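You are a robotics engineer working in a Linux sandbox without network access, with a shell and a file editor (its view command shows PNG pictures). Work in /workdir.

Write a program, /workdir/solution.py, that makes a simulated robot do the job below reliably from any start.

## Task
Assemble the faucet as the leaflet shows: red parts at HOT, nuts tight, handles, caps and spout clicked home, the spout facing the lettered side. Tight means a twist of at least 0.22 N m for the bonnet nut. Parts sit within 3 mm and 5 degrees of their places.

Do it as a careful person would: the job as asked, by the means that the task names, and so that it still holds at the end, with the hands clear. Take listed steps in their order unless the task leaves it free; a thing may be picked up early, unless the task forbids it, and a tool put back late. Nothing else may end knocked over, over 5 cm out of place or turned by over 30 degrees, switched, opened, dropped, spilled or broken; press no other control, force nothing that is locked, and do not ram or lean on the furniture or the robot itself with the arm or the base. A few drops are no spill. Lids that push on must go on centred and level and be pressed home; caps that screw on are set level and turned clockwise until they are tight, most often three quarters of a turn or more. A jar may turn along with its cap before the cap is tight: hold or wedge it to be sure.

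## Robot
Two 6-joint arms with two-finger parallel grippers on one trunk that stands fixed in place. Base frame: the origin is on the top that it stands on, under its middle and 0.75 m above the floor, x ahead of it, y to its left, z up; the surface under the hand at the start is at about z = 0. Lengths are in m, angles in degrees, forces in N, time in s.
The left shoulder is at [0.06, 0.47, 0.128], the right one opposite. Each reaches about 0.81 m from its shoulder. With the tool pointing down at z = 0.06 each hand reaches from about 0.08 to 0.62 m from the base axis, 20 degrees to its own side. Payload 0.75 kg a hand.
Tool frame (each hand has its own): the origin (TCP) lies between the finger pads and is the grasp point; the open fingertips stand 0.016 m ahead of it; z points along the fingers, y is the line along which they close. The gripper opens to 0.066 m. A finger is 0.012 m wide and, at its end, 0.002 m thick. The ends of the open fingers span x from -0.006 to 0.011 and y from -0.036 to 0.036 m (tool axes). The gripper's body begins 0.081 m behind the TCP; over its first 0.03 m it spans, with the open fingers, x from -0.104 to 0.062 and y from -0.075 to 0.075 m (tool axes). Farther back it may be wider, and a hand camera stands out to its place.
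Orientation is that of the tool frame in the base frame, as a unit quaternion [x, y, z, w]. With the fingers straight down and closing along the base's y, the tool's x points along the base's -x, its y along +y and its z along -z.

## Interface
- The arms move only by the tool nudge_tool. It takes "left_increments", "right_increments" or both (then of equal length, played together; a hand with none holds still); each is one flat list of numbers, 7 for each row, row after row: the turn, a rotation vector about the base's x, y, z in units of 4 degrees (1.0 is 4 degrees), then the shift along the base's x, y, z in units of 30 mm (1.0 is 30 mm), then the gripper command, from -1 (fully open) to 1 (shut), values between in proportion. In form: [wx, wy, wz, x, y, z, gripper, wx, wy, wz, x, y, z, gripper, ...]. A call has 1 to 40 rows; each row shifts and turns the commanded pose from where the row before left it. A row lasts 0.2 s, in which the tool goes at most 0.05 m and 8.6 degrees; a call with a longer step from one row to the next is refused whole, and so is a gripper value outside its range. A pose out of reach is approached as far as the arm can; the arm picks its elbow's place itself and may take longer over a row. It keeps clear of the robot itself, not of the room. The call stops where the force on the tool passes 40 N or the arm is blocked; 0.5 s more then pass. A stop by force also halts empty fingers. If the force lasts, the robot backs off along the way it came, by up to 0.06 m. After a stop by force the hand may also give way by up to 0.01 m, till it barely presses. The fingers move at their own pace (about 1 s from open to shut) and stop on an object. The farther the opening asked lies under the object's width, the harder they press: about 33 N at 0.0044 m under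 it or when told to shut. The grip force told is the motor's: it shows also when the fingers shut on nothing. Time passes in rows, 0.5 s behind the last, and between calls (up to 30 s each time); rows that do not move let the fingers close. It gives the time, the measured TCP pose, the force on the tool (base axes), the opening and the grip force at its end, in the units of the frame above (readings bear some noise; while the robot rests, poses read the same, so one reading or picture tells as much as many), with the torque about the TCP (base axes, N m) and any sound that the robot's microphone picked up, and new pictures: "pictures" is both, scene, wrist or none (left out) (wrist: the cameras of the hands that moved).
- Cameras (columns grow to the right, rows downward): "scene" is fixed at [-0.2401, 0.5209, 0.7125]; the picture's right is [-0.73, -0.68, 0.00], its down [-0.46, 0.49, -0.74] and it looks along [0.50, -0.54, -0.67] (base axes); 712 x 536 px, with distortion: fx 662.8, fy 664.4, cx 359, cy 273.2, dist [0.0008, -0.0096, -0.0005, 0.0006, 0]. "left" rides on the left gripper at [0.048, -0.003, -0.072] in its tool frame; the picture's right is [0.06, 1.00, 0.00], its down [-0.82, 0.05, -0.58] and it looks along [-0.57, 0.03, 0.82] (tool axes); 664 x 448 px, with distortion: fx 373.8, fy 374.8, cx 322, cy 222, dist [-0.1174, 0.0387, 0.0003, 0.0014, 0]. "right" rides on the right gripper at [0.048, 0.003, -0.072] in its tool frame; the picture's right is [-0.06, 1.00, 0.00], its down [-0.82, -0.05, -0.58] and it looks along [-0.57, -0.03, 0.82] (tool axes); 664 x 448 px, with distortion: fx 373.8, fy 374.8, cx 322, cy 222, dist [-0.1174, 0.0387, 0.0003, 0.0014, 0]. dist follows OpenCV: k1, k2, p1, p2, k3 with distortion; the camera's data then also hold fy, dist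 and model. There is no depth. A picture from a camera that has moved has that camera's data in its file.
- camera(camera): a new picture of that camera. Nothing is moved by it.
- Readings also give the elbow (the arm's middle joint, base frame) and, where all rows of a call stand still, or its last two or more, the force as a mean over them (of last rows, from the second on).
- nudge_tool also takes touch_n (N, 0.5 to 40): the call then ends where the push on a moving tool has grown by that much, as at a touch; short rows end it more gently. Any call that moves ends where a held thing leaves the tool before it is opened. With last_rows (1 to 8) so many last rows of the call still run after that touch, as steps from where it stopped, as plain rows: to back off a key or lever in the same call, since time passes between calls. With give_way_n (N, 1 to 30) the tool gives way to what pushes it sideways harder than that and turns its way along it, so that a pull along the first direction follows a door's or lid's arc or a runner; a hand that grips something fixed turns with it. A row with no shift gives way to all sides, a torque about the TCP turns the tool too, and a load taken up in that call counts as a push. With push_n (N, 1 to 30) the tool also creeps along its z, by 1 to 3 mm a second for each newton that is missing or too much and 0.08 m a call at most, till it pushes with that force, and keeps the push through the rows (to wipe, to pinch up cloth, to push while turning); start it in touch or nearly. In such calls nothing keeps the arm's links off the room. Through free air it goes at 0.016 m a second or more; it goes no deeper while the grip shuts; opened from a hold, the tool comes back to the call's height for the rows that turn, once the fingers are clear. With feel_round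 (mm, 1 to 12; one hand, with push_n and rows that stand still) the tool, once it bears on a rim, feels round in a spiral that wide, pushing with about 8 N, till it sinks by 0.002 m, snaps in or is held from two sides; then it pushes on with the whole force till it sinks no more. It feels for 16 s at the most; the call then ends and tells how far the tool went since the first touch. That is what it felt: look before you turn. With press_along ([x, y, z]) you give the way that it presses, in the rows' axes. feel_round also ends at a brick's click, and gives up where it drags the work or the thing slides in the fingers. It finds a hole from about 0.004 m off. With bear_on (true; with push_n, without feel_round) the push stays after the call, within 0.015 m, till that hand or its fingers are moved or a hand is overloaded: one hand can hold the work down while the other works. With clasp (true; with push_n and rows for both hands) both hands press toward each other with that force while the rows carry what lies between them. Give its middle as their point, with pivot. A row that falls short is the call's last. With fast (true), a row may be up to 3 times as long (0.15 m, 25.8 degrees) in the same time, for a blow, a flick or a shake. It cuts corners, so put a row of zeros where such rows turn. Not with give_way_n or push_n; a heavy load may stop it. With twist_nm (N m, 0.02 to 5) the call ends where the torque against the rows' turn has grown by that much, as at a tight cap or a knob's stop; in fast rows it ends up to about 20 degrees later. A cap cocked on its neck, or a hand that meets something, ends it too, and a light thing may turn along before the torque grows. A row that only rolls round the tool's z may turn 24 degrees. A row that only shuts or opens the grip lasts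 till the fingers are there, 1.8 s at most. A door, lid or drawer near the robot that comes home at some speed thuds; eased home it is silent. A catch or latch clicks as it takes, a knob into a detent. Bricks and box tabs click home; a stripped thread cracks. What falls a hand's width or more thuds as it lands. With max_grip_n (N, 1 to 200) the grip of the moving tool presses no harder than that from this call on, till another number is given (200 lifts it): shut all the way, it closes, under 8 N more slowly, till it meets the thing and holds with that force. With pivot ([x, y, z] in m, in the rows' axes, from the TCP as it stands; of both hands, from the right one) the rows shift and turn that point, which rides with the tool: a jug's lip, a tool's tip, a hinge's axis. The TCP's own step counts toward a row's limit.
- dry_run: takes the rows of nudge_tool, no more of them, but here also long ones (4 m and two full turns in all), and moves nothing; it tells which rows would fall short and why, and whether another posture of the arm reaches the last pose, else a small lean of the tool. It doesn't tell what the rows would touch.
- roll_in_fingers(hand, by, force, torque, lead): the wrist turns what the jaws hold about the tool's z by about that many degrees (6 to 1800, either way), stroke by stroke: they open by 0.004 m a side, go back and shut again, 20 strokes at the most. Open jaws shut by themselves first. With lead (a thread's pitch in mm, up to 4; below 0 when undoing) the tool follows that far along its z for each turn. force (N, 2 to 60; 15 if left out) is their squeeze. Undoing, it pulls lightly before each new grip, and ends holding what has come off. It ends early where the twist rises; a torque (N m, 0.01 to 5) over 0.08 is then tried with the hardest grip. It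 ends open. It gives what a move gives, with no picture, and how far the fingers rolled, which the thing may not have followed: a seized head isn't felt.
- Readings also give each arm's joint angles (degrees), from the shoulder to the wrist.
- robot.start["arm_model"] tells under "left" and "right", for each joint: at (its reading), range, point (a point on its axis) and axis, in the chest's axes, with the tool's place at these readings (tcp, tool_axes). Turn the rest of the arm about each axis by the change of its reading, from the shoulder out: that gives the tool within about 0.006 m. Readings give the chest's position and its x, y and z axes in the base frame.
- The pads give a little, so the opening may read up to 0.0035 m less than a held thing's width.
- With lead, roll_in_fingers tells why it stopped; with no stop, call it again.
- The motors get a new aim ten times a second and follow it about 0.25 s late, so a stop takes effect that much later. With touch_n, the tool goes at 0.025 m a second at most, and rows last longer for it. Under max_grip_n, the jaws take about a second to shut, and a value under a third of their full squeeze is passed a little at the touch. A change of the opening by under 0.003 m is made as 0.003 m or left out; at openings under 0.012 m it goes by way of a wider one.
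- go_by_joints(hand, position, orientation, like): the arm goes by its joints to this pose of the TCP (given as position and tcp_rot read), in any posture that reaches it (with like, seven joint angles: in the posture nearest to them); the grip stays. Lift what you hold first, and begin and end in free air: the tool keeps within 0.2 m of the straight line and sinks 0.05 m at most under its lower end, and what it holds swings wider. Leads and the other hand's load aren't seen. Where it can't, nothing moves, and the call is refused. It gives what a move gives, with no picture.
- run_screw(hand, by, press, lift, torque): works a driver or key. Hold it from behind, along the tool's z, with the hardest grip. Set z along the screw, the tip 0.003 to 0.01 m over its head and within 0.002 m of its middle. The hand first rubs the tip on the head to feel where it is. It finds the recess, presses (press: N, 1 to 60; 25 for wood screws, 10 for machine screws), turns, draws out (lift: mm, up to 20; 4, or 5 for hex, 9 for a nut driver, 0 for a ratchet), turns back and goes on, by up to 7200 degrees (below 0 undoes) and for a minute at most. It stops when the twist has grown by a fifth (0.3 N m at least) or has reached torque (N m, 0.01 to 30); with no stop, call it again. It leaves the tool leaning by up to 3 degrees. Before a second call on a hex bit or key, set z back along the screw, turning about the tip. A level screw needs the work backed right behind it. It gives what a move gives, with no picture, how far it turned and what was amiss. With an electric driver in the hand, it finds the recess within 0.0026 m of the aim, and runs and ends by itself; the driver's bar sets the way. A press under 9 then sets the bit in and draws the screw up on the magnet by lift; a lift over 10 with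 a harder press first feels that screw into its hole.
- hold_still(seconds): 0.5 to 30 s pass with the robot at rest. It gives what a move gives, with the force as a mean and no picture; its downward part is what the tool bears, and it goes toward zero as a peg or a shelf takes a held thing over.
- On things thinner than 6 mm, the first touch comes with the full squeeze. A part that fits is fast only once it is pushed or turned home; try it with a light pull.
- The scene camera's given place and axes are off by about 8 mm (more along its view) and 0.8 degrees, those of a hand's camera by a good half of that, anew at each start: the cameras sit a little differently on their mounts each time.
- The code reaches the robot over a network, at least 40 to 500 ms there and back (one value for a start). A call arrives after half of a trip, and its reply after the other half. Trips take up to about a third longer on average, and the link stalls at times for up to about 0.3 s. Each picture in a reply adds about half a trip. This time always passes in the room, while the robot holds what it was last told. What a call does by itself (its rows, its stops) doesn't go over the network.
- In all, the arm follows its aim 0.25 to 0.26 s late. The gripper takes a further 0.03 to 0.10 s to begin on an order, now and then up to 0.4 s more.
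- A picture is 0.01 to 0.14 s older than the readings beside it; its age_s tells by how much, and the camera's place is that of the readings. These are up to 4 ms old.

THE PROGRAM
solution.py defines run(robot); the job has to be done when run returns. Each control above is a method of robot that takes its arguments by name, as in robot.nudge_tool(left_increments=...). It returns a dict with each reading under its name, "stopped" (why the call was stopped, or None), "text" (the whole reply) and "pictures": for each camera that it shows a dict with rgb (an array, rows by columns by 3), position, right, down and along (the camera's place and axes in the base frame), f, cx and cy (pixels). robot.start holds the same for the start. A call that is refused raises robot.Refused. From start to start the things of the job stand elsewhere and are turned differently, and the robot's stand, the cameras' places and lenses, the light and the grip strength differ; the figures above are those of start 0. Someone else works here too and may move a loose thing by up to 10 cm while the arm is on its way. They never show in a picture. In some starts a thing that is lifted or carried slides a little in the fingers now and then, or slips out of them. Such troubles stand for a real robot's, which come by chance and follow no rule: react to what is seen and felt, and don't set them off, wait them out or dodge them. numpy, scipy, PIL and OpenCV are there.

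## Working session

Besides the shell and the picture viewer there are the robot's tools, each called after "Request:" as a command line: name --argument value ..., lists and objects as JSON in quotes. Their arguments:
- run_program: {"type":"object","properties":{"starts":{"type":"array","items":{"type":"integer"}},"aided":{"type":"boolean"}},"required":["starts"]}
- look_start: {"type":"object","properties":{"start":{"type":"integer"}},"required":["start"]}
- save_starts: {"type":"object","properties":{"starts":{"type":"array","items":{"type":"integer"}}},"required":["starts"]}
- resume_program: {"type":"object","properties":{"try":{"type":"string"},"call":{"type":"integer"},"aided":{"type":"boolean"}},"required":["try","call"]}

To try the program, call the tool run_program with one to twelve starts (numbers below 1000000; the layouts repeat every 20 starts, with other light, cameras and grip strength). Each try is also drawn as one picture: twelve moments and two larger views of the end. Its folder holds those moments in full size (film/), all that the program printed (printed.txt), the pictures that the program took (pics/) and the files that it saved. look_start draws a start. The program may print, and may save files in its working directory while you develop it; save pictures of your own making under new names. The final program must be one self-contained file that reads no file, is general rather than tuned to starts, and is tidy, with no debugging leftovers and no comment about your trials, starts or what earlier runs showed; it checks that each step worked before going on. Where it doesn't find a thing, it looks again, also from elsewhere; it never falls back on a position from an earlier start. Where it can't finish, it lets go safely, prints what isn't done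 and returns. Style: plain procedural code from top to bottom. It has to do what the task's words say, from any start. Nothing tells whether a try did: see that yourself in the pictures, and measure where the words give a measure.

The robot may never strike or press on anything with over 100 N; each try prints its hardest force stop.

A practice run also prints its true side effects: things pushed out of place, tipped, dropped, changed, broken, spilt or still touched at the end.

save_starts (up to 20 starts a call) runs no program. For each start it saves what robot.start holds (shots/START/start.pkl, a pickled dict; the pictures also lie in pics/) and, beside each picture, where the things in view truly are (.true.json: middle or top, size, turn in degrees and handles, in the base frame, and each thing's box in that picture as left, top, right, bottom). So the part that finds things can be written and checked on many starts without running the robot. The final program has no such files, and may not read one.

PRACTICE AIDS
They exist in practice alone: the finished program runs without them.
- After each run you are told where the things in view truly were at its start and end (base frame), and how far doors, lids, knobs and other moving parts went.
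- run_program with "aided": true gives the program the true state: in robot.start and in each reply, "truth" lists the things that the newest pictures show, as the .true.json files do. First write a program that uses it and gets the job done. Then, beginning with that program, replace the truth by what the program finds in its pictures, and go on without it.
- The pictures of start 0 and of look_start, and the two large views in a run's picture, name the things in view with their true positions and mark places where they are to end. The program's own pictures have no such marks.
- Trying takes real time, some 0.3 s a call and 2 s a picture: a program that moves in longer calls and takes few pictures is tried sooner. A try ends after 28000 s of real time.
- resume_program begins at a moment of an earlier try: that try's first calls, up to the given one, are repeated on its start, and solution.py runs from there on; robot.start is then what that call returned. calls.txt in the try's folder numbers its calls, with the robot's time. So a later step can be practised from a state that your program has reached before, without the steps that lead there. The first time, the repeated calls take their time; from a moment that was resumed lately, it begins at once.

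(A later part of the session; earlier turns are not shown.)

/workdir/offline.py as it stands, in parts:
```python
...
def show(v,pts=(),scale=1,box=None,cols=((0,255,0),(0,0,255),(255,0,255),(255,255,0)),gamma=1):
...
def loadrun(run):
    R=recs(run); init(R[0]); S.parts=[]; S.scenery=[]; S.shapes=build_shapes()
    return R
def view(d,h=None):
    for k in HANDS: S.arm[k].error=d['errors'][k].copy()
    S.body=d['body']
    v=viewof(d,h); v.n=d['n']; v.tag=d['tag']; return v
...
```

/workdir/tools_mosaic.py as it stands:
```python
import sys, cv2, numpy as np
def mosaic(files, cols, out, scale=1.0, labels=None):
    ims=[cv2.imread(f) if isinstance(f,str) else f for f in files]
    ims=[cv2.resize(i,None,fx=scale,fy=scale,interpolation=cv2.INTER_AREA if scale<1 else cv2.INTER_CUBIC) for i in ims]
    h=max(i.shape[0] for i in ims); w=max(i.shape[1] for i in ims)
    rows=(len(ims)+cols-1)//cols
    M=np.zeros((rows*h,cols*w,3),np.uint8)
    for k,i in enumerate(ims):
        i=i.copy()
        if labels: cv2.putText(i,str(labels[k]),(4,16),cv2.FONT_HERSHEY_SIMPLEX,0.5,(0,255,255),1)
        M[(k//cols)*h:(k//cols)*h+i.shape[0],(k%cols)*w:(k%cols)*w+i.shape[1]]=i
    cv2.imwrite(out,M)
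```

```bash
cd /workdir; cat src/30_see.py src/40_body.py src/45_parts.py
```

```text
# ---------------------------------------------------------------- pictures and edges

ANY = (0.0, 0.0, 0.0)  # an edge whose colours on either side are not known
FINGER = np.array([[-1.39, -0.07, 16.36], [6.0, -0.07, 16.35], [-25.48, 6.73, -50.05],
                   [8.54, 1.85, 16.0], [16.06, 18.78, -21.79]]) * MM


def project(view, points):
    """Pixels at which the view's camera sees points of the base frame."""
    X = (np.asarray(points) - view.camera[:3, 3]) @ view.camera[:3, :3]
    depth = np.maximum(X[..., 2], 1e-3)
    x, y = X[..., 0] / depth, X[..., 1] / depth
    k1, k2, p1, p2, k3 = view.dist
    r = np.minimum(x * x + y * y, 2.0)
    gain = 1 + r * (k1 + r * (k2 + r * k3))
    x, y = x * gain + 2 * p1 * x * y + p2 * (r + 2 * x * x), y * gain + p1 * (r + 2 * y * y) + 2 * p2 * x * y
    return np.stack([view.K[0, 0] * x + view.K[0, 2], view.K[1, 1] * y + view.K[1, 2]], -1)


def on_level(view, pixels, z):
    """Where the rays through these pixels meet the level z."""
    flat = cv2.undistortPointsIter(np.asarray(pixels, float).reshape(-1, 1, 2), view.K, view.dist,
                                   None, None, (3, 20, 1e-7)).reshape(-1, 2)
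    rays = np.c_[flat, np.ones(len(flat))] @ view.camera[:3, :3].T
    return view.camera[:3, 3] + rays * ((z - view.camera[2, 3]) / np.minimum(rays[:, 2], -1e-3))[:, None]


def sample(image, pixels):
    grid = pixels.reshape(len(pixels), -1, 2).astype(np.float32)
    values = cv2.remap(image, grid[..., 0], grid[..., 1], cv2.INTER_LINEAR, borderMode=cv2.BORDER_REPLICATE)
    return values.reshape(pixels.shape[:-1] + image.shape[2:])


def in_sight(view, pixels):
    """Which pixels lie in the picture and are not covered by the fingers or what they hold."""
    rows, columns = view.covered.shape
    u = np.clip(np.rint(pixels[..., 0]).astype(int), 0, columns - 1)
    v = np.clip(np.rint(pixels[..., 1]).astype(int), 0, rows - 1)
    return view.covered[v, u] == 0


def place_camera(view):
    """Set the view's camera pose and the fingers' outline from the present calibration."""
    view.tool = tool_pose(view.hand, view.q)
    view.camera = view.tool @ camera_mount(view.hand)
    view.covered = np.full(view.lab.shape[:2], 255, np.uint8)
    view.covered[4:-4, 4:-4] = 0
    tip, corner, inner, outer_tip, outer = FINGER
    beyond = outer + 0.45 * (outer - outer_tip)
    outline = np.array([inner + 0.3 * (inner - tip), tip, corner, outer_tip, beyond,
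                        [0.021, 0.06, -0.043], [0.0, 0.06, -0.075]])
    dense = np.concatenate([np.linspace(a, b, 12) for a, b in zip(outline, np.roll(outline, -1, 0))])
    for side in (1, -1):
        pixels = project(view, apply(view.tool, (dense + [0, view.width / 2, 0]) * [1, side, 1]))
        polygon = [np.rint(np.clip(pixels, -2000, 2000)).astype(np.int32)]
        cv2.fillPoly(view.covered, polygon, 255)
        cv2.polylines(view.covered, polygon, True, 255, 7)
    return view


def make_view(hand, picture):
    smooth = cv2.GaussianBlur(picture["rgb"].astype(np.float32) / 255, (0, 0), 0.8)
    K = np.array([[picture["f"], 0, picture["cx"]], [0, picture["fy"], picture["cy"]], [0, 0, 1]])
    arm = S.arm[hand]
    return place_camera(SimpleNamespace(hand=hand, q=arm.q.copy(), width=arm.width, K=K,
                                        dist=np.array(picture["dist"], float),
                                        lab=cv2.cvtColor(smooth, cv2.COLOR_RGB2Lab)))


def look(hand):
    """A new picture from a hand's camera, taken at rest."""
    reply = stay(hand, pictures="wrist")
    pictures = reply["pictures"] if hand in reply["pictures"] else S.robot.camera(camera=hand)["pictures"]
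    return make_view(hand, pictures[hand])


def line_edge(a, b, count, outward, colour):
    """Rows of [point, tangent, outward direction, change of Lab colour going outward] along a line."""
    a, b = np.array(a, float), np.array(b, float)
    points = a + ((np.arange(count) + 0.5) / count)[:, None] * (b - a)
    return np.c_[points, np.tile([*unit(b - a), *outward, *colour], (count, 1))]


def ring_edge(centre, radius, count, colour):
    """The same round a level circle."""
    a = np.arange(count) * 2 * np.pi / count
    out = np.c_[np.cos(a), np.sin(a), 0 * a]
    return np.c_[centre + radius * out, -out[:, 1], out[:, 0], 0 * a, out, np.tile(colour, (count, 1))]


def carried(T, edges):
    R = T[:3, :3].T
    return np.c_[apply(T, edges[:, :3]), edges[:, 3:6] @ R, edges[:, 6:9] @ R, edges[:, 9:]]


def edge_pixels(view, edges):
    """Pixels of edge points and their outward normals in the picture."""
    pixels = project(view, edges[:, :3])
    along = unit(project(view, edges[:, :3] + 1e-4 * edges[:, 3:6]) - pixels)
    normals = np.c_[-along[:, 1], along[:, 0]]
    outward = project(view, edges[:, :3] + 1e-4 * edges[:, 6:9]) - pixels
    return pixels, normals * np.where((outward * normals).sum(1) < 0, -1, 1)[:, None]


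def match_edges(view, edges, reach, masked=True):
    """Look for each edge point along its normal, up to reach pixels away."""
    pixels, normals = edge_pixels(view, edges)
    rows, columns = view.covered.shape
    inside = (pixels > 4).all(1) & (pixels < [columns - 5, rows - 5]).all(1)
    seen = in_sight(view, pixels) if masked else inside
    edges, pixels, normals = edges[seen], pixels[seen], normals[seen]
    if len(edges) == 0:
        return SimpleNamespace(points=np.zeros((0, 3)), pixels=pixels, normals=normals, weight=np.zeros(0), tried=0)
    s = np.arange(-reach - 1, reach + 1.01, 0.5)
    along = np.c_[-normals[:, 1], normals[:, 0]]
    grid = (pixels[:, None, None] + s[None, :, None, None] * normals[:, None, None]
            + np.array([-1.0, 0.0, 1.0])[None, None, :, None] * along[:, None, None])
    profile = sample(view.lab, grid).mean(2)
    change, s = profile[:, 2:] - profile[:, :-2], s[1:-1]
    colour = edges[:, None, 9:]
    strength = np.where(colour.any(2), (change * colour).sum(2), np.linalg.norm(change, axis=2))
    a, b, c = strength[:, :-2], strength[:, 1:-1], strength[:, 2:]
    merit = np.where((b >= a) & (b >= c), np.sqrt(np.maximum(b, 0)), 0) * np.exp(-0.7 * (s[1:-1] / reach) ** 2)
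    k, i = merit.argmax(1), np.arange(len(edges))
    a, b, c = a[i, k], b[i, k], c[i, k]
    offset = s[k + 1] + 0.25 * (a - c) / np.minimum(a - 2 * b + c, -1e-6)
    found = pixels + np.clip(offset, -reach, reach)[:, None] * normals
    good = (merit[i, k] > 0) & (b > 1.2) & (in_sight(view, found) | (not masked))
    return SimpleNamespace(points=edges[good, :3], pixels=found[good], normals=normals[good],
                           weight=np.minimum(b[good] / 4, 1.0), tried=len(edges))


def misfit(view, match, points, scale):
    """Distances in pixels of points from their edges, the gradients of these, and robust weights."""
    pixels = project(view, points)
    residual = ((pixels - match.pixels) * match.normals).sum(1)
    moved = project(view, points[None] + 1e-5 * np.eye(3)[:, None])
    gradient = ((moved - pixels) * match.normals).sum(2).T / 1e-5
    return residual, gradient, match.weight / (1 + (residual / scale) ** 2)


# ---------------------------------------------------------------- the faucet body and the calibration

BLOCK = np.array([55.0, 140.0, 41.8]) * MM  # half width, half length, height
PLATE = 56.5 * MM
BOSS = {"hot": np.array([0, 101.7, 75.7]) * MM, "middle": np.array([0, 0, 80.0]) * MM,
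        "cold": np.array([0, -101.7, 75.7]) * MM}  # the middle of each mouth, in the body's frame
LABEL = np.array([[-51.0, 71.6], [-31.8, 71.6], [-31.8, 131.8], [-51.0, 131.8]]) * MM
ARM_DOUBT = np.r_[np.radians([1.5, 0.8, 0.8, 4.0, 2.0, 2.0]), [4 * MM] * 3, np.radians([0.45] * 3)]


def body_edges(eye):
    """Edges of the body that show from this point, both in the body's frame."""
    always, far, near = [], [], []
    for side, colour in ((1, (0, -0.8, 0.6)), (-1, (0, 0, 1))):
        corners = np.c_[LABEL * [1, side], [BLOCK[2]] * 4]
        for a, b in zip(corners, np.roll(corners, -1, 0)):
            count = int(np.linalg.norm(b - a) / (3.5 * MM))
            always.append(line_edge(a, b, count, unit(a + b - 2 * corners.mean(0)), colour))
        x, y, z = (BLOCK - 0.5 * MM) * [side, side, 1]
        far.append(line_edge((x, -0.13, z), (x, 0.13, z), 40, (side, 0, 0), (0.8, -0.6, 0)))
        far.append(line_edge((-0.048, y, z), (0.048, y, z), 16, (0, side, 0), (0.8, -0.6, 0)))
        x = side * 27.5 * MM
        far.append(line_edge((x, -0.075, PLATE), (x, 0.075, PLATE), 30, (side, 0, 0), (0, 0.7, 0.7)))
    for name, mouth in BOSS.items():
        outer, bore, lip, depth = np.array((13.93, 9.3, 10.43, 1.4) if name == "middle" else (14.35, 10.39, 11.35, 1.2)) * MM
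        if not S.mounted[name]:
            far.append(ring_edge(mouth, outer, 32, (0, 0, -1)))
            far.append(ring_edge(mouth - depth * UP, bore, 32, (0.7, 0, 0.7)))
            near.append(ring_edge(mouth, lip, 32, (0.7, 0, 0.7)))
    edges = np.concatenate(always)
    for group, side in ((far, -1), (near, 1)):
        for edge in group:
            edges = np.r_[edges, edge[side * (unit(eye - edge[:, :3]) * edge[:, 6:9]).sum(1) > 0.03]]
    return edges


def match_body(view, body, reach):
    """Body edges found in the view, with their points in the body's frame."""
    edges = body_edges(apply(inverse(body), view.camera[:3, 3]))
    match = match_edges(view, carried(body, edges), reach)
    match.points = apply(inverse(body), match.points)
    return match


def match_fingers(view, reach):
    """Finger edges found in the view, with their points in the tool's frame."""
    edges = []
    for side in (1, -1):
        tip, corner, inner, outer_tip, outer = (FINGER + [0, view.width / 2, 0]) * [1, side, 1]
        edges += [line_edge(tip + 0.15 * (corner - tip), corner + 0.15 * (tip - corner), 8, (0, -side, 0), (1, 0, 0)),
                  line_edge(tip + 0.05 * (inner - tip), inner, 24, (0, -side, 0), (1, 0, 0)),
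                  line_edge(outer_tip + 0.05 * (outer - outer_tip), outer, 24, (0.8, 0.6 * side, 0.3), (1, 0, 0))]
    match = match_edges(view, carried(view.tool, np.concatenate(edges)), reach, masked=False)
    match.points = apply(inverse(view.tool), match.points)
    return match


def label_guess(view):
    """A rough pose of the body from the HOT and COLD labels in a view; None if neither shows whole."""
    a, b = view.lab[..., 1], view.lab[..., 2]
    found = []
    for side, mask in ((1, (a > 26) & (a > 1.15 * b)), (-1, b < -14)):
        mask = cv2.morphologyEx(mask.astype(np.uint8), cv2.MORPH_CLOSE, np.ones((3, 3), np.uint8))
        for contour in cv2.findContours(mask, cv2.RETR_EXTERNAL, cv2.CHAIN_APPROX_NONE)[0]:
            if cv2.contourArea(contour) < 200:
                continue
            outline = (on_level(view, contour[:, 0], BLOCK[2])[:, :2] / MM).astype(np.float32)
            centre, (short, long), yaw = cv2.minAreaRect(outline)
            if short > long:
                short, long, yaw = long, short, yaw + 90
            filled = cv2.contourArea(cv2.convexHull(outline)) / (short * long + 1e-9)
            if 52 < long < 72 and 15 < short < 25 and filled > 0.88:
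                found.append((side, np.array(centre) * MM, wrapped(yaw, 180)))
    if not found:
        return None
    R = spin(UP, np.median([yaw for _, _, yaw in found]))
    origins = [centre - R[:2, :2] @ (LABEL.mean(0) * [1, side]) for side, centre, _ in found]
    return pose([*np.median(origins, 0), 0.0], R)


def fit_body(view, body, reaches):
    """Fit the body, free in all six ways, to one view; gives the last match and its good share."""
    start = body
    doubt = np.array([0.02] * 3 + [0.1] * 3)
    for reach in reaches:
        match = match_body(view, body, reach)
        for _ in range(4):
            points = apply(body, match.points)
            r, g, w = misfit(view, match, points, max(0.6, reach / 5))
            J = np.c_[g, np.cross(points - body[:3, 3], g)]
            step = np.linalg.solve(J.T * w @ J + np.diag(doubt ** -2), J.T * w @ r + difference(start, body) / doubt ** 2)
            body = nudged(body, -step)
    return match, (np.abs(r) < 1.0).sum() / max(match.tried, 1)


def adjust():
    """Solve for joint offsets, camera mounts and the body's place from all edges matched so far."""
    for scale in (30, 10, 4, 2, 1, 0.7, 0.7):
        H, g = np.zeros((27, 27)), np.zeros(27)
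        for k, hand in enumerate(HANDS):
            own = slice(12 * k, 12 * k + 12)
            H[own, own] += np.diag(ARM_DOUBT ** -2)
            g[own] += S.arm[hand].error / ARM_DOUBT ** 2
        H[24:, 24:] += np.eye(3)
        for view in S.calibration:
            first = 12 * HANDS.index(view.hand)
            tool, joints, axes = forward(view.hand, view.q + S.arm[view.hand].error[:6])
            view.camera = tool @ camera_mount(view.hand)
            for match, frame in ((view.body, S.body), (view.fingers, tool)):
                if match is None:
                    continue
                points = apply(frame, match.points)
                r, d, w = misfit(view, match, points, scale)
                J = np.zeros((len(r), 27))
                lever = np.cross(points - view.camera[:3, 3], d)
                J[:, first + 6:first + 12] = -np.c_[d @ view.camera[:3, :3], lever @ view.camera[:3, :3]]
                if frame is S.body:
                    J[:, first:first + 6] = -(np.cross(axes[:, None], points[None] - joints[:, None]) * d).sum(2).T
                    J[:, 24:] = np.c_[d[:, :2], np.cross(points - frame[:3, 3], d)[:, 2]]
                H += 0.2 * J.T * w @ J
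                g += 0.2 * J.T * w @ r
        step = -np.linalg.solve(H, g)
        for k, hand in enumerate(HANDS):
            S.arm[hand].error += step[12 * k:12 * k + 12]
        S.body = nudged(S.body, np.r_[step[24:26], 0, 0, 0, step[26]])


def calibrate_fingers(view):
    """Place the hand's camera on its mount from the outline of the empty fingers."""
    view.body = None
    S.calibration.append(view)
    for reach in (45, 30, 15, 8, 4):
        view.fingers = match_fingers(view, reach)
        adjust()
        place_camera(view)


def calibrate_body(view):
    """Add a view of the body to the calibration if its edges can be matched."""
    guesses = [guess for guess in (label_guess(view), S.body if S.body_seen else None) if guess is not None]
    fits = [fit_body(view, guess, (14, 10, 7, 5, 3, 3)) + (guess,) for guess in guesses]
    if not fits:
        return False
    match, share, guess = max(fits, key=lambda fit: fit[1])
    if share < 0.6 or len(match.points) < 70:
        return False
    if not S.body_seen:
        S.body, S.body_seen = guess, True
    view.body, view.fingers = match, match_fingers(view, 4)
    S.calibration.append(view)
    adjust()
    return True


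def refine_calibration():
    """Match all calibration views anew from the joint solution and solve again."""
    for reach in (5, 3):
        for view in S.calibration:
            place_camera(view)
            view.fingers = match_fingers(view, reach)
            if view.body is not None:
                view.body = match_body(view, S.body, reach)
        adjust()


# ---------------------------------------------------------------- the parts

# A part's frame has its origin in the middle of its foot and z along its axis. Sizes are in mm.
TINT = {"red": (0, -0.95, -0.25), "blue": (0.1, 0, 1), "brass": (0, 0, -1), "chrome": ANY}
KNOB = [(4, 10), (3.7, 17), (6.1, 23.6), (5.9, 25.8), (2.9, 27.8)]
KNOB_HEIGHT = 12.3
SHAPES = {  # turned pieces: material, then (radius, height) from the foot up; a third number marks a crease
    "valve": [("paint", [(8.9, 0), (9.9, 0.9), (9.9, 21.8), (6.7, 21.8), (6.7, 35.8), (5.9, 36.6)]),
              ("brass", [(3.7, 36.6), (3.7, 53.1), (3.1, 53.8)])],
    "nut": [("brass", [(18.7, 0), (18.7, 15.3), (18.2, 16, 1)])],
    "bell": [("chrome", [(24.6, 0), (24.5, 2), (23.6, 3.5), (23.4, 23), (22.2, 26.8), (12.9, 35, 1)])],
    "sleeve": [("chrome", [(21.2, 0), (21.4, 3, 1), (20.2, 4), (20.2, 23, 1), (19.5, 24)])],
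    "handle": [("chrome", [(10, 0), (10.2, 20.4, 1)]), ("brass", [(4.7, 20.4), (4.7, 25.2), (4, 26)])],
    "cap": [("paint", [(10.3, 0), (10.2, 10.6), (7.9, 12.4), (4, 13.7)])],
    "spout": [("chrome", [(18, 21.5), (18, 27, 1), (14, 31, 1), (8, 31), (8, 131)])]}
HOLES = {"nut": [(7.3, 16), (14.5, 0)], "bell": [(7.5, 35), (22, 0)], "sleeve": [(14.3, 24), (14.5, 0)],
         "cap": [(4.5, 0)]}  # radius and height of the dark openings
STACKS = {"valve": [(10, 0, 22), (6.7, 22, 37), (4, 37, 54)], "nut": [(19, 0, 16)], "bell": [(24.5, 0, 35)],
          "sleeve": [(21, 0, 24)], "handle": [(28, 0, 26)], "cap": [(10.5, 0, 14)], "spout": [(18, 0, 31)]}
SPOUT = [50.0, 131.0, 119.0, 8.0]
AERATOR = [(10.5, 103.5), (10.5, 119.5)]


def spout_line():
    bend, top, outlet, _ = SPOUT
    a = np.radians(np.arange(0, 181, 15))
    return np.r_[[[0, 0, 0]], np.c_[bend - bend * np.cos(a), 0 * a, top + bend * np.sin(a)], [[2 * bend, 0, outlet]]] * MM


def new_part(kind, T, colour=None):
    return SimpleNamespace(kind=kind, colour=colour, pose=T, boss=None, hand=None)


def turned(T, material, profile, ends=True):
    """A solid of revolution about the z of pose T, with sample points on its rims and flanks."""
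    rz = np.array([vertex[:2] for vertex in profile], float) * MM
    along = unit(np.diff(np.r_[[[0, rz[0, 1]]], rz, [[0, rz[-1, 1]]]], axis=0))
    normals = np.c_[along[:, 1], -along[:, 0]]
    rims, flanks = [np.zeros((0, 11))], [np.zeros((0, 5))]
    for i, (r, z) in enumerate(rz):
        (r1, z1), (r2, z2) = normals[i], normals[i + 1]
        if r1 * z2 - z1 * r2 > 0 and ends:
            a = np.linspace(0, 2 * np.pi, int(10 + 1.7 * r / MM), endpoint=False)
            rims.append(np.c_[np.cos(a), np.sin(a), np.tile([r, z, r1, z1, r2, z2, len(profile[i]) > 2, i, 0], (len(a), 1))])
        if i and z - rz[i - 1, 1] > 1.5 * MM:
            count = int(np.ceil(np.linalg.norm(rz[i] - rz[i - 1]) / (3.5 * MM)))
            share = (np.arange(count)[:, None] + 0.5) / count
            flanks.append(np.c_[rz[i - 1] + share * (rz[i] - rz[i - 1]), np.tile(normals[i], (count, 1)), i - 1 + share])
    return SimpleNamespace(pose=T, back=inverse(T), material=material, rz=rz,
                           rims=np.concatenate(rims), flanks=np.concatenate(flanks))


def build_shapes():
    """The turned pieces of each kind of part."""
    shapes = {kind: [turned(np.eye(4), *piece) for piece in pieces] for kind, pieces in SHAPES.items()}
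    for yaw in range(0, 360, 90):
        T = pose(KNOB_HEIGHT * MM * UP, spin(UP, yaw) @ spin([0, 1, 0], 90))
        shapes["handle"].append(turned(T, "chrome", KNOB))
    shapes["spout"].append(turned(pose([2 * SPOUT[0] * MM, 0, 0]), "chrome", AERATOR))
    line = spout_line()[1:]
    for a, b in zip(line, line[1:]):
        profile = [(SPOUT[3], 0), (SPOUT[3], np.linalg.norm(b - a) / MM)]
        shapes["spout"].append(turned(pose(a, swing(UP, b - a)), "chrome", profile, ends=False))
    return shapes


def piece_edges(piece, eye, colour):
    """Outline and creases of a turned piece as seen from the eye, all in the piece's frame."""
    c, s, r, z, r1, z1, r2, z2, crease = piece.rims.T[:9]
    out, up = c * eye[0] + s * eye[1] - r, eye[2] - z
    first, second = r1 * out + z1 * up > 0, r2 * out + z2 * up > 0
    rims = np.c_[r * c, r * s, z, -s, c, 0 * c, (r1 + r2) * c, (r1 + r2) * s, z1 + z2, np.outer(first != second, colour)]
    edges = [rims[(first != second) | (first & (crease > 0))]]
    r, z, nr, nz = piece.flanks.T[:4]
    cosine = (r - nz * (eye[2] - z) / nr) / (np.hypot(eye[0], eye[1]) + 1e-9)
    r, z, nr, nz, cosine = (x[np.abs(cosine) < 0.95] for x in (r, z, nr, nz, cosine))
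    for side in (1, -1):
        a = np.arctan2(eye[1], eye[0]) + side * np.arccos(cosine)
        c, s = np.cos(a), np.sin(a)
        edges.append(np.c_[r * c, r * s, z, -nz * c, -nz * s, nr, nr * c, nr * s, nz, np.tile(colour, (len(r), 1))])
    return np.concatenate(edges)


def part_edges(kind, colour, eye):
    """The edges of a part that show from the eye, both in the part's frame."""
    edges = []
    for piece in S.shapes[kind]:
        tint = TINT[colour if piece.material == "paint" else piece.material]
        edges.append(carried(piece.pose, piece_edges(piece, apply(piece.back, eye), tint)))
    for radius, height in HOLES.get(kind, []):
        if unit(eye - height * MM * UP)[2] * (1 if height else -1) > 0.2:
            edges.append(ring_edge(height * MM * UP, radius * MM, int(10 + 1.7 * radius), (0.8, 0, 0)))
    edges = np.concatenate(edges)
    rays = edges[:, None, :3] + unit(eye - edges[:, :3])[:, None] * (np.geomspace(1.5, 45, 14) * MM)[:, None]
    hidden = np.zeros(len(edges), bool)
    for piece in S.shapes[kind][:6]:
        x, y, z = apply(piece.back, rays).T
        hidden |= (np.hypot(x, y) < np.interp(z, piece.rz[:, 1], piece.rz[:, 0], 0, 0) - 0.3 * MM).any(0)
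    return edges[~hidden]


def match_part(view, part, reach):
    """The part's edges found in the view, with their points in the part's frame."""
    back = inverse(part.pose)
    edges = part_edges(part.kind, part.colour, apply(back, view.camera[:3, 3]))
    match = match_edges(view, carried(part.pose, edges), reach)
    match.points = apply(back, match.points)
    return match


def fit_part(part, views, reaches, doubt):
    """Move the part onto its edges in the views; doubt is how far it may shift and turn, in base axes."""
    start, stiffness = part.pose, np.asarray(doubt, float) ** -2
    for reach in reaches:
        matches = [match_part(view, part, reach) for view in views]
        for _ in range(3):
            H, g = np.diag(stiffness), stiffness * difference(start, part.pose)
            good = 0
            for view, match in zip(views, matches):
                points = apply(part.pose, match.points)
                r, d, w = misfit(view, match, points, max(0.7, reach / 4))
                J = np.c_[d, np.cross(points - part.pose[:3, 3], d)]
                H, g, good = H + 0.3 * J.T * w @ J, g + 0.3 * J.T * w @ r, good + (match.weight * (np.abs(r) < 1)).sum()
            part.pose = nudged(part.pose, -np.linalg.solve(H, g))
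    return good / max(sum(match.tried for match in matches), 1)
```

```bash
cd /workdir; cat src/50_paths.py src/55_calib.py src/70_grasp.py; cat offline.py; cat solution.py
```

```text
# ---------------------------------------------------------------- clearance and routes

FINGER_BALLS = np.array([[-2, 1, 13, 3], [7, 1, 13, 3], [-3, 3, 4, 4], [3, 3, 4, 4], [9, 3, 4, 4], [-6, 6, -7, 7],
                         [11, 6, -7, 7], [-10, 11, -22, 10], [14, 11, -22, 10], [-13, 16, -40, 13],
                         [16, 16, -40, 13], [1, 16, -58, 18]]) * MM  # x, y beyond the pad, z, radius
PALM_BALLS = np.array([[x, y, -82, 19] for x in (-13, 9) for y in (-61, -37, -12, 12, 37, 61)]
                      + [[x, y, z, 21] for x, z in ((-97, -112), (-75, -118)) for y in (-9, 9)]
                      + [[50, 0, -78, 15], [-45, 0, -115, 24], [-12, 0, -112, 28], [0, 0, -150, 40],
                         [0, 0, -195, 38]]) * MM


def solid(T, half, corner=0.0):
    """A box with these half sizes whose upright corners are rounded."""
    return np.r_[T[:3, :3].ravel(), T[:3, 3], half, corner]


def rod(a, b, radius):
    a, b = np.asarray(a, float), np.asarray(b, float)
    return solid(pose((a + b) / 2, swing(UP, b - a)), [radius, radius, np.linalg.norm(b - a) / 2], radius)


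def gaps(solids, balls):
    """Distance of each ball from the nearest solid."""
    R, corner = solids[:, :9].reshape(-1, 3, 3), solids[:, 15]
    local = np.abs(balls[:, :3] @ R - solids[:, None, 9:12] @ R) - solids[:, None, 12:15]
    x, y, z = local[..., 0] + corner[:, None], local[..., 1] + corner[:, None], local[..., 2]
    flat = np.hypot(np.maximum(x, 0), np.maximum(y, 0)) + np.minimum(np.maximum(x, y), 0) - corner[:, None]
    return (np.hypot(np.maximum(flat, 0), np.maximum(z, 0)) + np.minimum(np.maximum(flat, z), 0)).min(0) - balls[:, 3]


def part_solids(part):
    solids = [rod(*apply(part.pose, np.outer([low, high], UP) * MM), radius * MM) for radius, low, high in STACKS[part.kind]]
    if part.kind == "spout":
        line = apply(part.pose, spout_line())
        solids += [rod(a, b, 11 * MM) for a, b in zip(line, line[1:])]
    return solids


def part_balls(kind):
    if kind == "spout":
        line = spout_line()
        return np.array([[*p, 0.015] for a, b in zip(line, line[1:]) for p in np.linspace(a, b, 5)])
    return np.array([[0, 0, (low + high) / 2, np.hypot(radius, (high - low) / 2)] for radius, low, high in STACKS[kind]]) * MM


def obstacles(hand=None, without=()):
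    """Solids for all that stands on the table, and for the other arm if a hand is named."""
    solids = [solid(S.body @ pose(BLOCK[2] / 2 * UP), BLOCK * [1, 1, 0.5]),
              solid(S.body @ pose(PLATE / 2 * UP), [0.029, 0.132, PLATE / 2], 0.027),
              rod([0, 0, 0], [0, 0, 0.09], 0.05), rod([0, 0, 0], [0, 0, 0.6], 0.03)]
    solids += [rod(*apply(S.body, [mouth * [1, 1, 0], mouth]), 0.0145) for mouth in BOSS.values()]
    for name, arm in S.arm.items():
        foot = arm.points[0] * [1, 1, 0]
        solids += [rod(foot, foot + 0.02 * UP, 0.105), rod(foot, foot + 0.15 * UP, 0.1)]
        if hand not in (None, name):
            T, joints, _ = forward(name, arm.q + arm.error[:6])
            solids += [rod(joints[1], joints[2], 0.05), rod(joints[2], joints[4], 0.05),
                       solid(T @ pose([-0.025, 0, -0.11]), [0.095, 0.08, 0.13], 0.04)]
    for part in S.parts:
        if part.hand is None and not any(part is other for other in without):
            solids += part_solids(part)
    return np.array(solids + S.scenery)


def hand_balls(opening):
    fingers = FINGER_BALLS + [0, opening / 2, 0, 0]
    return np.r_[fingers, fingers * [1, -1, 1, 1], PALM_BALLS]


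def moved_balls(T, balls):
    return np.c_[apply(T, balls[:, :3]), balls[:, 3]]


def elbow_room(hand, q):
    """How much farther the elbow may lean out behind its shoulder, where a wall may be."""
    arm = S.arm[hand]
    return 0.075 - SIDE[hand] * (forward(hand, q)[1][2, 1] - arm.points[1, 1])


def clearance(hand, path, solids):
    """The least distance of the arm, and of what it holds, from the solids and the table along a path."""
    arm = S.arm[hand]
    own = hand_balls(max(arm.width, 0.0))
    if arm.held is not None:
        own = np.r_[own, moved_balls(arm.grip, part_balls(arm.held.kind))]
    least = np.inf
    for q in path:
        T, joints, _ = forward(hand, q + arm.error[:6])
        balls = np.r_[moved_balls(T, own), np.c_[np.linspace(joints[2], joints[4], 7), [0.045] * 7]]
        least = min(least, gaps(solids, balls).min(), (balls[:, 2] - balls[:, 3]).min() - 0.008, elbow_room(hand, q) + 0.02)
    return least


def raised(hand, q, height):
    """Joint readings with the tool lifted to this height, drawn in as far as the reach requires."""
    T = tool_pose(hand, q)
    if height < T[2, 3] + 0.01:
        return q
    T = shifted(T, (height - T[2, 3]) * UP)
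    out = T[:3, 3] - 0.2 * T[:3, 2] - S.arm[hand].points[1]
    excess = np.hypot(*out[:2]) - np.sqrt(max(0.585 ** 2 - out[2] ** 2, 0.01))
    high = posture(hand, shifted(T, -max(excess, 0.0) * unit(out * [1, 1, 0])))
    return q if high is None or np.abs(high - q).max() > np.pi / 2 else high


def route(hand, goal):
    """A path of joint readings to the goal that keeps clear of everything; None if there is none."""
    arm, solids = S.arm[hand], obstacles(hand)
    wanted = min(0.025, clearance(hand, [arm.q, goal], solids) - 0.002)
    best, most = None, min(wanted, 0.006) - 1e-6
    for height in (0.0, 0.1, 0.14, 0.18, 0.22, 0.26, 0.3):
        first, last = raised(hand, arm.q, height), raised(hand, goal, height)
        for stops in ([first, last], [first, rest_posture(hand), last])[:1 + (height > 0.25)]:
            path = []
            for a, b in zip([arm.q] + stops, stops + [goal]):
                if np.abs(a - b).max() > 1e-6:
                    path += swept(hand, a, b) + [b]
            room = clearance(hand, path, solids)
            if room >= wanted:
                return path[:-1]
            if room > most:
                best, most = path[:-1], room
    return best


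def travel(hand, T, **options):
    """Bring the tool to T through free air."""
    goal = posture(hand, T)
    path = None if goal is None else route(hand, goal)
    if path is None:
        raise GiveUp("the %s arm has no free way" % hand)
    reply = play(hand, path, **options) if path else S.reply
    if path and reply["stopped"]:
        raise GiveUp("the %s arm was stopped: %s" % (hand, reply["stopped"]))
    return reply


def rest_pose(hand):
    return pose([0.33, 0.35 * SIDE[hand], 0.3], facing(0))


def rest_posture(hand):
    return posture(hand, rest_pose(hand))


def park(hand):
    if np.linalg.norm(tool_pose(hand)[:3, 3] - rest_pose(hand)[:3, 3]) > 0.04:
        travel(hand, rest_pose(hand))


def view_pose(hand, target, yaw, pitch, distance, off=20.0):
    """Tool pose from which the camera sees the target that far away, off degrees from the fingers' line."""
    R = facing(yaw, pitch)
    return pose(target - R @ (S.arm[hand].mount[:3, 3] + distance * spin([0, -1, 0], off)[:, 2]), R)


def free_posture(hand, T, solids, room=0.02):
    """Joint readings for T if the arm has that much room there, else None."""
    q = posture(hand, T)
    return q if q is not None and clearance(hand, [q], solids) >= room else None


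def look_at(hand, target, yaw, distance, pitch=0.0, turns=(0, 25, -25, 50, -50)):
    """A picture of the target from about this direction; None if the arm has no room for one."""
    solids = obstacles(hand)
    for turn in turns:
        for lean in (0, 10, -10, 20, -20, 30, -30, 40):
            T = view_pose(hand, target, yaw + turn, pitch + lean, distance)
            if free_posture(hand, T, solids, 0.015) is not None:
                travel(hand, T)
                return look(hand)
    return None


# ---------------------------------------------------------------- getting to know the robot and the table

def calibrate():
    """Find the body and work out each arm's joint offsets and camera mount from views of it."""
    for hand in HANDS:
        park(hand)
    for hand in HANDS:
        calibrate_fingers(look(hand))
        for x, y in ((0.25, 0.07), (0.33, 0.07), (0.18, 0.07), (0.25, 0.2), (0.35, 0.2)):
            T = view_pose(hand, np.array([x, y * SIDE[hand], 0.04]), 0, 0, 0.29, 14)
            if posture(hand, T) is not None:
                travel(hand, T)
                if calibrate_body(look(hand)):
                    break
        else:
            raise GiveUp("the %s camera does not find the faucet body" % hand)
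        S.scenery = [solid(S.body @ pose([x, y, 0.1]), half) for x, y, half in (
            (0, 0.4, [0.4, 0.2, 0.1]), (0, -0.4, [0.4, 0.2, 0.1]), (0.38, 0, [0.2, 0.4, 0.17]))]
        for yaw, pitch, distance in ((-60, -15, 0.21), (-35, 15, 0.18), (35, 15, 0.18), (60, -15, 0.21), (-140, 0, 0.2)):
            for along, lean in ((0.07, 0), (0.1, 0), (0.1, 10), (0.1, -10)):
                T = view_pose(hand, apply(S.body, [-0.01, along * SIDE[hand], 0.05]), yaw * SIDE[hand], pitch + lean, distance)
                if free_posture(hand, T, obstacles(hand), 0.01) is not None:
                    travel(hand, T)
                    calibrate_body(look(hand))
                    break
        park(hand)
    refine_calibration()


def begin(robot):
    S.robot = robot
    S.arm = {hand: load_arm(robot.start, hand) for hand in HANDS}
    S.calibration, S.body, S.body_seen, S.mounted = [], pose([0.3, 0, 0]), False, {name: [] for name in BOSS}
    S.shapes = build_shapes()
    S.parts, S.scenery = [], [solid(pose([0.5, 0, 0.1]), [0.4, 0.7, 0.1])]
    take_readings(robot.start)


# ---------------------------------------------------------------- taking parts

PINCH = np.array([2.0, 0.0, 11.0]) * MM  # the point between the fingertips that meets the part's axis
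HOLD = {"valve": (29.5, 13.4), "nut": (8.0, 37.4), "bell": (13.0, 47.0), "sleeve": (12.0, 40.4),
        "handle": (25.7, 9.4), "cap": (7.0, 20.5), "spout": (125.0, 16.0)}  # where along its axis a part is held, and its width there


def grip_of(kind, yaw, pitch=0.0):
    """The part's pose in the tool's frame when the tool faces it at this yaw and pitch."""
    return pose(PINCH) @ inverse(pose(HOLD[kind][0] * MM * UP, facing(yaw, pitch)))


def backed(T, distance):
    """Tool pose T drawn back along the fingers."""
    return T @ pose(-distance * UP)


def hide_held(view, hand):
    """A copy of the view in which what the hand holds counts as covered."""
    arm = S.arm[hand]
    eye = apply(inverse(view.tool @ arm.grip), view.camera[:3, 3])
    pixels = project(view, apply(view.tool @ arm.grip, part_edges(arm.held.kind, arm.held.colour, eye)[:, :3]))
    hull = [cv2.convexHull(np.clip(pixels, -2000, 2000).astype(np.int32))]
    view = SimpleNamespace(**vars(view))
    view.covered = cv2.polylines(cv2.fillPoly(view.covered.copy(), hull, 255), hull, True, 255, 9)
    return view


def see_held(hand, view):
    """Measure how the held part sits in the fingers; gives the share of its edges that match."""
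    arm = S.arm[hand]
    inner = SimpleNamespace(**vars(view))
    inner.camera = camera_mount(hand)
    part = new_part(arm.held.kind, arm.grip, arm.held.colour)
    share = fit_part(part, [inner], (14, 9, 5, 3, 3), [3 * MM, 0.3 * MM, 0.7 * MM, 0.02, 0.06, 0.05])
    arm.grip = part.pose
    return share


import pickle,glob,numpy as np,cv2,time
import prog as P
from prog import *
from tools_mosaic import mosaic
np.set_printoptions(precision=2,suppress=True,linewidth=170)
def recs(run): return [dict(pickle.load(open(f,'rb')),file=f) for f in sorted(glob.glob(f'/workdir/runs/{run}/rec/*.pkl'))]
def init(start):
    S.arm={h:load_arm(start,h) for h in HANDS}; take_readings(start); S.calibration=[]; S.body=np.eye(4); S.body_seen=False; S.mounted={k:[] for k in BOSS}
def viewof(d,h=None):
    h=h or [k for k in d['pictures'] if k!='scene'][0]
    take_readings(d); v=make_view(h,d['pictures'][h]); v.rgb=d['pictures'][h]['rgb']; return v
def show(v,pts=(),scale=1,box=None,cols=((0,255,0),(0,0,255),(255,0,255),(255,255,0)),gamma=1):
    rgb=v.rgb if hasattr(v,'rgb') else (cv2.cvtColor(v.lab,cv2.COLOR_Lab2RGB)*255).astype(np.uint8)
    im=(255*(rgb[...,::-1]/255.)**gamma).astype(np.uint8); x0=y0=0
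    if box is not None:
        x0,y0=int(box[0]-box[2]),int(box[1]-box[2]); im=cv2.warpAffine(im,np.float32([[1,0,-x0],[0,1,-y0]]),(2*int(box[2]),2*int(box[2])))
    im=cv2.resize(im,None,fx=scale,fy=scale,interpolation=cv2.INTER_CUBIC)
    for k,Q in enumerate(pts):
        for u,w in Q:
            if abs(u)<3000 and abs(w)<3000: cv2.circle(im,(int(round((u-x0+.5)*scale-.5)),int(round((w-y0+.5)*scale-.5))),1,cols[k%len(cols)],-1)
    return im[::-1,::-1].copy()
def calib_str():
    return ' | '.join(f"{h[0]} {np.degrees(a.error[:6]).round(1)} {(a.error[6:9]*1e3).round(1)} {np.degrees(a.error[9:]).round(1)}" for h,a in S.arm.items())+f" body {(S.body[:2,3]*1e3).round(1)} {heading(S.body[:3,0]):.2f}"
from devrun import truth_parts, things, readlog, KIND
def loadrun(run):
    R=recs(run); init(R[0]); S.parts=[]; S.scenery=[]; S.shapes=build_shapes()
    return R
def view(d,h=None):
    for k in HANDS: S.arm[k].error=d['errors'][k].copy()
    S.body=d['body']
    v=viewof(d,h); v.n=d['n']; v.tag=d['tag']; return v
def crop(v,c,size,out=260,pts=(),gamma=.8):
    px=project(v,c); dist=np.linalg.norm(c-v.camera[:3,3]); r=max(8,int(size/dist*374/2))
    return cv2.resize(show(v,pts,out/(2*r),(px[0],px[1],r),gamma=gamma),(out,out))
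def outline_px(v,p):
    e=part_edges(p.kind,p.colour,apply(inverse(p.pose),v.camera[:3,3])); return project(v,apply(p.pose,e[:,:3]))
def side(v,p,x=(-32,32),z=(-6,60),k=7,gamma=.8):
    """rectified side view on the plane through the axis, mm grid"""
    ax=p.pose[:3,2]; u=unit(np.cross(ax,v.camera[:3,3]-p.pose[:3,3]))
    X,Z=np.meshgrid(np.arange(x[0],x[1],1/k),np.arange(z[1],z[0],-1/k))
    px=project(v,p.pose[:3,3]+(X[...,None]*u+Z[...,None]*ax)*MM); g=px.astype(np.float32)
    im=cv2.remap(v.rgb[...,::-1].copy(),g[...,0],g[...,1],cv2.INTER_CUBIC); im=(255*(im/255.)**gamma).astype(np.uint8)
    for a in range(-200,201,5):
        for b in range(-200,301,5): cv2.circle(im,(int((a-x[0])*k),int((z[1]-b)*k)),2 if a%10==0 and b%10==0 else 1,(0,255,0) if a and b else (0,0,255),-1)
    return im
import sys; sys.path.insert(0,'/workdir')
from devrun import *
def run(robot):
    r=Logged(robot); begin(r); say=r.say
    calibrate(); say(calib_str()); checkpoint('cal')
    S.scenery=[solid(S.body@pose([0,0,0.11]),[0.5,0.6,0.11]),solid(S.body@pose([0.4,0,0.14]),[0.18,0.4,0.14])]
    r.tag='survey'
    for hand in HANDS:
        s=SIDE[hand]
        for x,y,yaw in ((-0.11,0.28,0),(0.03,0.28,0),(0.16,0.26,0),(0.03,0.13,-90),(0.03,0.27,-90),(0.02,0.41,-90)):
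            v=look_at(hand,apply(S.body,[x,y*s,0]),yaw*s,0.36)
            say(hand,x,y,v and (v.tool[:3,3].round(2),round(heading(np.cross(v.tool[:3,1],UP))),round(angle(v.tool[:3,2],-UP))))
        park(hand)
    checkpoint('survey')
```

```bash
cd /workdir; cat devrun.py; cat last.sh; ls runs | tail -30; cat runs/022_start1/dev.txt
```

```text
"""dev harness: logging wrapper + checkpoints"""
import sys,os,pickle,time,copy,traceback
sys.path.insert(0,'/workdir')
import numpy as np
import prog as P
from prog import *
np.set_printoptions(precision=2,suppress=True,linewidth=170)
class Logged:
    def __init__(s,robot):
        s.robot=robot; s.start=robot.start; s.Refused=robot.Refused; s.n=0; s.truth=robot.start.get('truth'); s.tag=''
        os.makedirs('rec',exist_ok=True); s.f=open('log.pkl','wb'); s.txt=open('dev.txt','w'); s.last=robot.start; s.all={}
        s.rec('start',{},robot.start)
    def say(s,*a):
        print(f'[{s.n} t{s.last.get("t",0):.0f}]',*a,file=s.txt,flush=True)
    def rec(s,name,kw,r):
        d={k:v for k,v in r.items() if k!='pictures'}; d.update(call=name,kw=kw,n=s.n,tag=s.tag)
        if 't' in r: s.last=r
        if r.get('truth'): s.truth=r['truth']
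        if r.get('pictures'):
            extra={}
            if hasattr(S,'arm'): extra=dict(errors={h:a.error.copy() for h,a in S.arm.items()},body=getattr(S,'body',None))
            base=d if 't' in r else dict({k:v for k,v in s.last.items() if k!='pictures'},**d)
            pickle.dump(dict(base,pictures=r['pictures'],**extra),open(f'rec/{s.n:04d}.pkl','wb'))
        pickle.dump(d,s.f); s.f.flush()
        if name!='start' and (r.get('stopped') or r.get('heard')):
            s.say('   >>',name,str(r.get('stopped'))[:90],r.get('heard'))
    def __getattr__(s,name):
        f=getattr(s.robot,name)
        def call(**kw):
            r=f(**kw); s.n+=1; s.rec(name,kw,r); return r
        return call
def checkpoint(name):
    r=S.robot; d={k:v for k,v in vars(S).items() if k not in('robot','reply')}
    if 'calibration' in d: d['calibration']=[]
    pickle.dump(dict(state=d,n=r.n,t=r.last['t'],truth=r.truth),open(f'ck_{name}.pkl','wb')); r.say('CHECKPOINT',name,r.n)
def restore(robot,run,name):
    c=pickle.load(open(f'/workdir/runs/{run}/ck_{name}.pkl','rb')); vars(S).update(c['state']); S.robot=Logged(robot); S.robot.n=c['n']
    S.robot.truth=S.robot.truth or c['truth']
    S.robot.say('restored',run,name,c['t'],robot.start.get('t'))
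    take_readings(robot.start)
    return S.robot
def things(name,r=None):
    return [t for t in (r or S.robot.truth) if t['name']==name]
def calib_str():
    return ' | '.join(f"{h[0]} {np.degrees(a.error[:6]).round(1)} {(a.error[6:9]*1e3).round(1)} {np.degrees(a.error[9:]).round(1)}" for h,a in S.arm.items())+f" body {(S.body[:2,3]*1e3).round(1)} {heading(S.body[:3,0]):.2f}"
def err(hand,T):
    d=difference(T,tool_pose(hand)); return np.r_[d[:3]*1e3,np.degrees(d[3:])].round(2)
def readlog(run):
    out=[]
    with open(f'/workdir/runs/{run}/log.pkl','rb') as f:
        while True:
            try: out.append(pickle.load(f))
            except EOFError: return out
KIND={'hot valve':('valve','red'),'cold valve':('valve','blue'),'bonnet nut':('nut',None),'bell cover':('bell',None),'spout sleeve':('sleeve',None),'cross handle':('handle',None),'hot index cap':('cap','red'),'cold index cap':('cap','blue'),'gooseneck spout':('spout',None)}
def gauge(truth):
    """transform taking true base coords to calibrated coords, from the body"""
    b=things('faucet body',truth)[0]; return S.body@inverse(pose([*b['centre'][:2],0],spin(UP,b['yaw']+90)))
def truth_parts(truth,G=np.eye(4)):
    out=[]
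    for t in truth:
        if t['name'] in KIND and 'size' in t:
            k,c=KIND[t['name']]; c0=np.array(t['centre'])
            if k=='spout':
                R=spin(UP,t['yaw']-90); T=pose(c0-R@[0.0465,0,0.095],R)
            else:
                R=spin(UP,t['yaw'])@spin([0,1,0],t['tilt']); T=pose(c0-R[:,2]*t['size'][2]/2,R)
            p=new_part(k,G@T,c); p.truth=t; p.centre=apply(G,c0); out.append(p)
    return out
def truth_leaflet(truth):
    L=things('faucet leaflet',truth)
    if not L: return [solid(S.body@pose([0.38,0,0.1]),[0.2,0.33,0.17])]
    L=L[0]; F=pose([*L['centre'][:2],0],spin(UP,L['yaw']+90))@pose([-0.0965,0,0],spin([0,1,0],17))
    return [solid(F@pose([0.05,0,0.14]),[0.05,0.21,0.14])]
def ft(hand):
    r=S.reply; return f"F{np.round(r[hand+'_contact_force'],1)} M{np.round(r[hand+'_ft_torque'],2)} w{r[hand+'_grip_width']*1e3:.1f} g{r[hand+'_grip_force']}"
def dpose(A,B):
    d=difference(A,B); return np.r_[d[:3]*1e3,np.degrees(d[3:])].round(2)
def find(kind,colour=None,k=0): return [p for p in S.parts if p.kind==kind and p.colour==colour][k]
def quickpick(hand,part,yaw,opening=None,pitch=0):
    say=S.robot.say; arm=S.arm[hand]
    def tool():
        R=part.pose[:3,:3]; y=yaw-heading(R[:,0])
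        return part.pose@inverse(grip_of(part.kind,y,pitch))
    arm.opening=opening or min(OPEN,(HOLD[part.kind][1]+22)*MM)
    travel(hand,backed(tool(),0.05)); v=look(hand); T0=part.pose
    s=fit_part(part,[v],(20,14,9,5,3,3),[.01,.01,.0005,.003,.003,.1]); say('pick',part.kind,round(s,2),dpose(T0,part.pose))
    T=tool(); glide(hand,backed(T,0.02)); settle(hand,backed(T,0.02),1.5*MM,4*MM); glide(hand,backed(T,0.002),0.008); n=S.robot.n; settle(hand,T,1*MM,1*MM); say(' at',S.robot.n-n,err(hand,T),ft(hand))
    set_fingers(hand,0); say(' shut',err(hand,T),ft(hand))
    arm.held=part; part.hand=hand; G=inverse(tool_pose(hand))@part.pose; G[1,3]=0; arm.grip=G
    glide(hand,shifted(T,0.05*UP)); v=look(hand); s=see_held(hand,v); say(' held',round(s,2),dpose(G,arm.grip),ft(hand))
def snap(name,v,pts=(),gamma=.8): cv2.imwrite(name+'.png',show(v,pts,gamma=gamma))
def show(v,pts=(),gamma=1):
    im=(255*cv2.cvtColor(v.lab,cv2.COLOR_Lab2BGR).clip(0,1)**gamma).astype(np.uint8)
    for k,Q in enumerate(pts):
        for u,w in Q:
            if abs(u)<3000 and abs(w)<3000: cv2.circle(im,(int(round(u)),int(round(w))),1,((0,255,0),(255,0,255),(255,255,0))[k%3],-1)
    return im[::-1,::-1].copy()
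def outline(v,kind,colour,T): return project(v,apply(T,part_edges(kind,colour,apply(inverse(T),v.camera[:3,3]))[:,:3]))
def held_outline(v,hand):
    a=S.arm[hand]; return outline(v,a.held.kind,a.held.colour,v.tool@a.grip)
def body_outline(v): return project(v,apply(S.body,body_edges(apply(inverse(S.body),v.camera[:3,3]))[:,:3]))
def upright_tool(hand,point):
    """tool pose putting held part's foot at point, upright, same yaw"""
    R=(tool_pose(hand)@S.arm[hand].grip)[:3,:3]; return pose(point,swing(R[:,2],UP)@R)@inverse(S.arm[hand].grip)
def foot(hand,boss): return ((apply(inverse(S.body)@tool_pose(hand),S.arm[hand].grip[:3,3])-BOSS[boss]*[1,1,0])*1e3).round(1)
def over(hand,boss,z): return upright_tool(hand,apply(S.body,BOSS[boss]*[1,1,0]+z*MM*UP))
def release(hand,extra=0.016,lift=0.05):
    arm=S.arm[hand]; part=arm.held; part.pose=tool_pose(hand)@arm.grip
    relax(hand); set_fingers(hand,min(OPEN,arm.width+extra)); arm.held=None; part.hand=None
    glide(hand,shifted(tool_pose(hand),lift*UP))
def brief(name): return [(t['centre'],t.get('yaw'),t.get('tilt'),t.get('foot_top_z')) for t in things(name)]
def lower(hand,boss,z0,z1,step=2,fmax=12):
    for z in np.arange(z0,z1-.1,-step):
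        glide(hand,over(hand,boss,z),0.003,contact=True); S.robot.say('  z',z,foot(hand,boss),ft(hand))
        if S.reply['stopped'] or felt(hand)[2]>fmax: break
def short(rep): return [l for l in rep['text'].split('\n') if not l.startswith(('left_','right_','chest','t:','left joints'))]

def over_yaw(hand,boss,z,yaw):
    """held part upright over the boss with the tool facing yaw"""
    T=over(hand,boss,z); p=apply(S.body,BOSS[boss]*[1,1,0]); R=spin(UP,yaw-heading(np.cross(T[:3,1],UP)))
    return pose(p)@pose([0,0,0],R)@pose(-p)@T
def press_ramp(hand,forces,report):
    arm=S.arm[hand]; base=arm.q+arm.lead
    for f in forces:
        torque=jacobian(*forward(hand,arm.q+arm.error[:6]))[:3].T@(-f*UP)
        c=base+torque/STIFFNESS
        send(hand,[c]*3); S.robot.say('  f',f,report(),ft(hand))
        if S.reply.get('heard') or S.reply['stopped']: break
def stage(hand,xy,yaw):
    arm=S.arm[hand]; T=upright_tool(hand,np.array([*xy,0.0])); p=np.array([*xy,0.0])
    T=pose(p)@pose([0,0,0],spin(UP,yaw-heading(np.cross(T[:3,1],UP))))@pose(-p)@T
    travel(hand,shifted(T,0.06*UP)); glide(hand,shifted(T,0.008*UP))
    glide(hand,shifted(T,-0.008*UP),0.003,touch_n=4); S.robot.say('down',err(hand,T),ft(hand)); release(hand)
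#!/bin/bash
# show dev.txt of newest run and make a mosaic of its a*.png
d=$(ls -d runs/* | tail -1); echo $d; sed 's/  */ /g; s/\[ /[/g' $d/dev.txt | cut -c1-${1:-230} | tail -${2:-70}
python3 - <<PY
import glob
from tools_mosaic import mosaic
fs=sorted(glob.glob('$d/a*.png'))
if fs: mosaic(fs[-9:],3,'tmp/a.png',0.8,[f.split('/')[-1] for f in fs[-9:]])
PY
004_start0
004_start11
005_start0
005_start11
006_start0
006_start6
007_start0
008_start0
009_start0
010_start0
011_start0
012_start0
013_start0
014_start0
015_start0
016_start0
017_start0
018_start0
019_start0
020_start0
021_start0
022_start1
022_start11
022_start15
022_start16
022_start19
022_start3
022_start4
022_start5
022_start8
[30 t78] l [-1.4 -0.6  0.2  2.7  1.1 -6.4] [2.9 4.3 1.6] [-0.1  0.2 -0.4] | r [ 1.1  0.1 -0.  -2.5 -1.1  2.1] [ 2.8 -3.4  2.1] [-0.2  0.2 -0.2] body [311.7 -70.7] 0.27
[30 t78] CHECKPOINT cal 30
[32 t81] left -0.11 0.28 (array([0.17, 0.21, 0.28]), 0, 10)
[34 t84] left 0.03 0.28 (array([0.26, 0.21, 0.26]), 0, 1)
[36 t86] left 0.16 0.26 (array([0.4 , 0.19, 0.26]), 0, 1)
[38 t92] left 0.03 0.13 (array([0.35, 0.14, 0.27]), -90, 1)
[40 t94] left 0.03 0.27 (array([0.34, 0.27, 0.26]), -90, 1)
[42 t97] left 0.02 0.41 (array([0.33, 0.42, 0.27]), -90, 0)
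[45 t104] right -0.11 0.28 (array([ 0.17, -0.36,  0.28]), 0, 10)
[47 t107] right 0.03 0.28 (array([ 0.27, -0.35,  0.26]), 0, 1)
[49 t110] right 0.16 0.26 (array([ 0.4 , -0.33,  0.26]), 0, 0)
[51 t115] right 0.03 0.13 (array([ 0.35, -0.28,  0.27]), 90, 2)
[53 t118] right 0.03 0.27 (array([ 0.34, -0.42,  0.27]), 91, 0)
[55 t120] right 0.02 0.41 (array([ 0.34, -0.56,  0.26]), 90, 1)
[56 t124] CHECKPOINT survey 56
```

```bash
cd /workdir; cat > tmp/t.py <<'EOF'
from offline import *
import sys
def sheet(run,out):
    R=loadrun(run); ims=[]
    for d in R:
        if d['tag']=='survey':
            v=view(d); ims.append(show(v,gamma=.8))
    while len(ims)%3: ims.append(ims[0]*0)
    im=np.vstack([np.hstack(ims[i:i+3]) for i in range(0,len(ims),3)])
    cv2.imwrite(out,im)
sheet('022_start3','tmp/a.png')
sheet('022_start11','tmp/b.png')
EOF
python3 - < tmp/t.py
```

```text
(no output)
```

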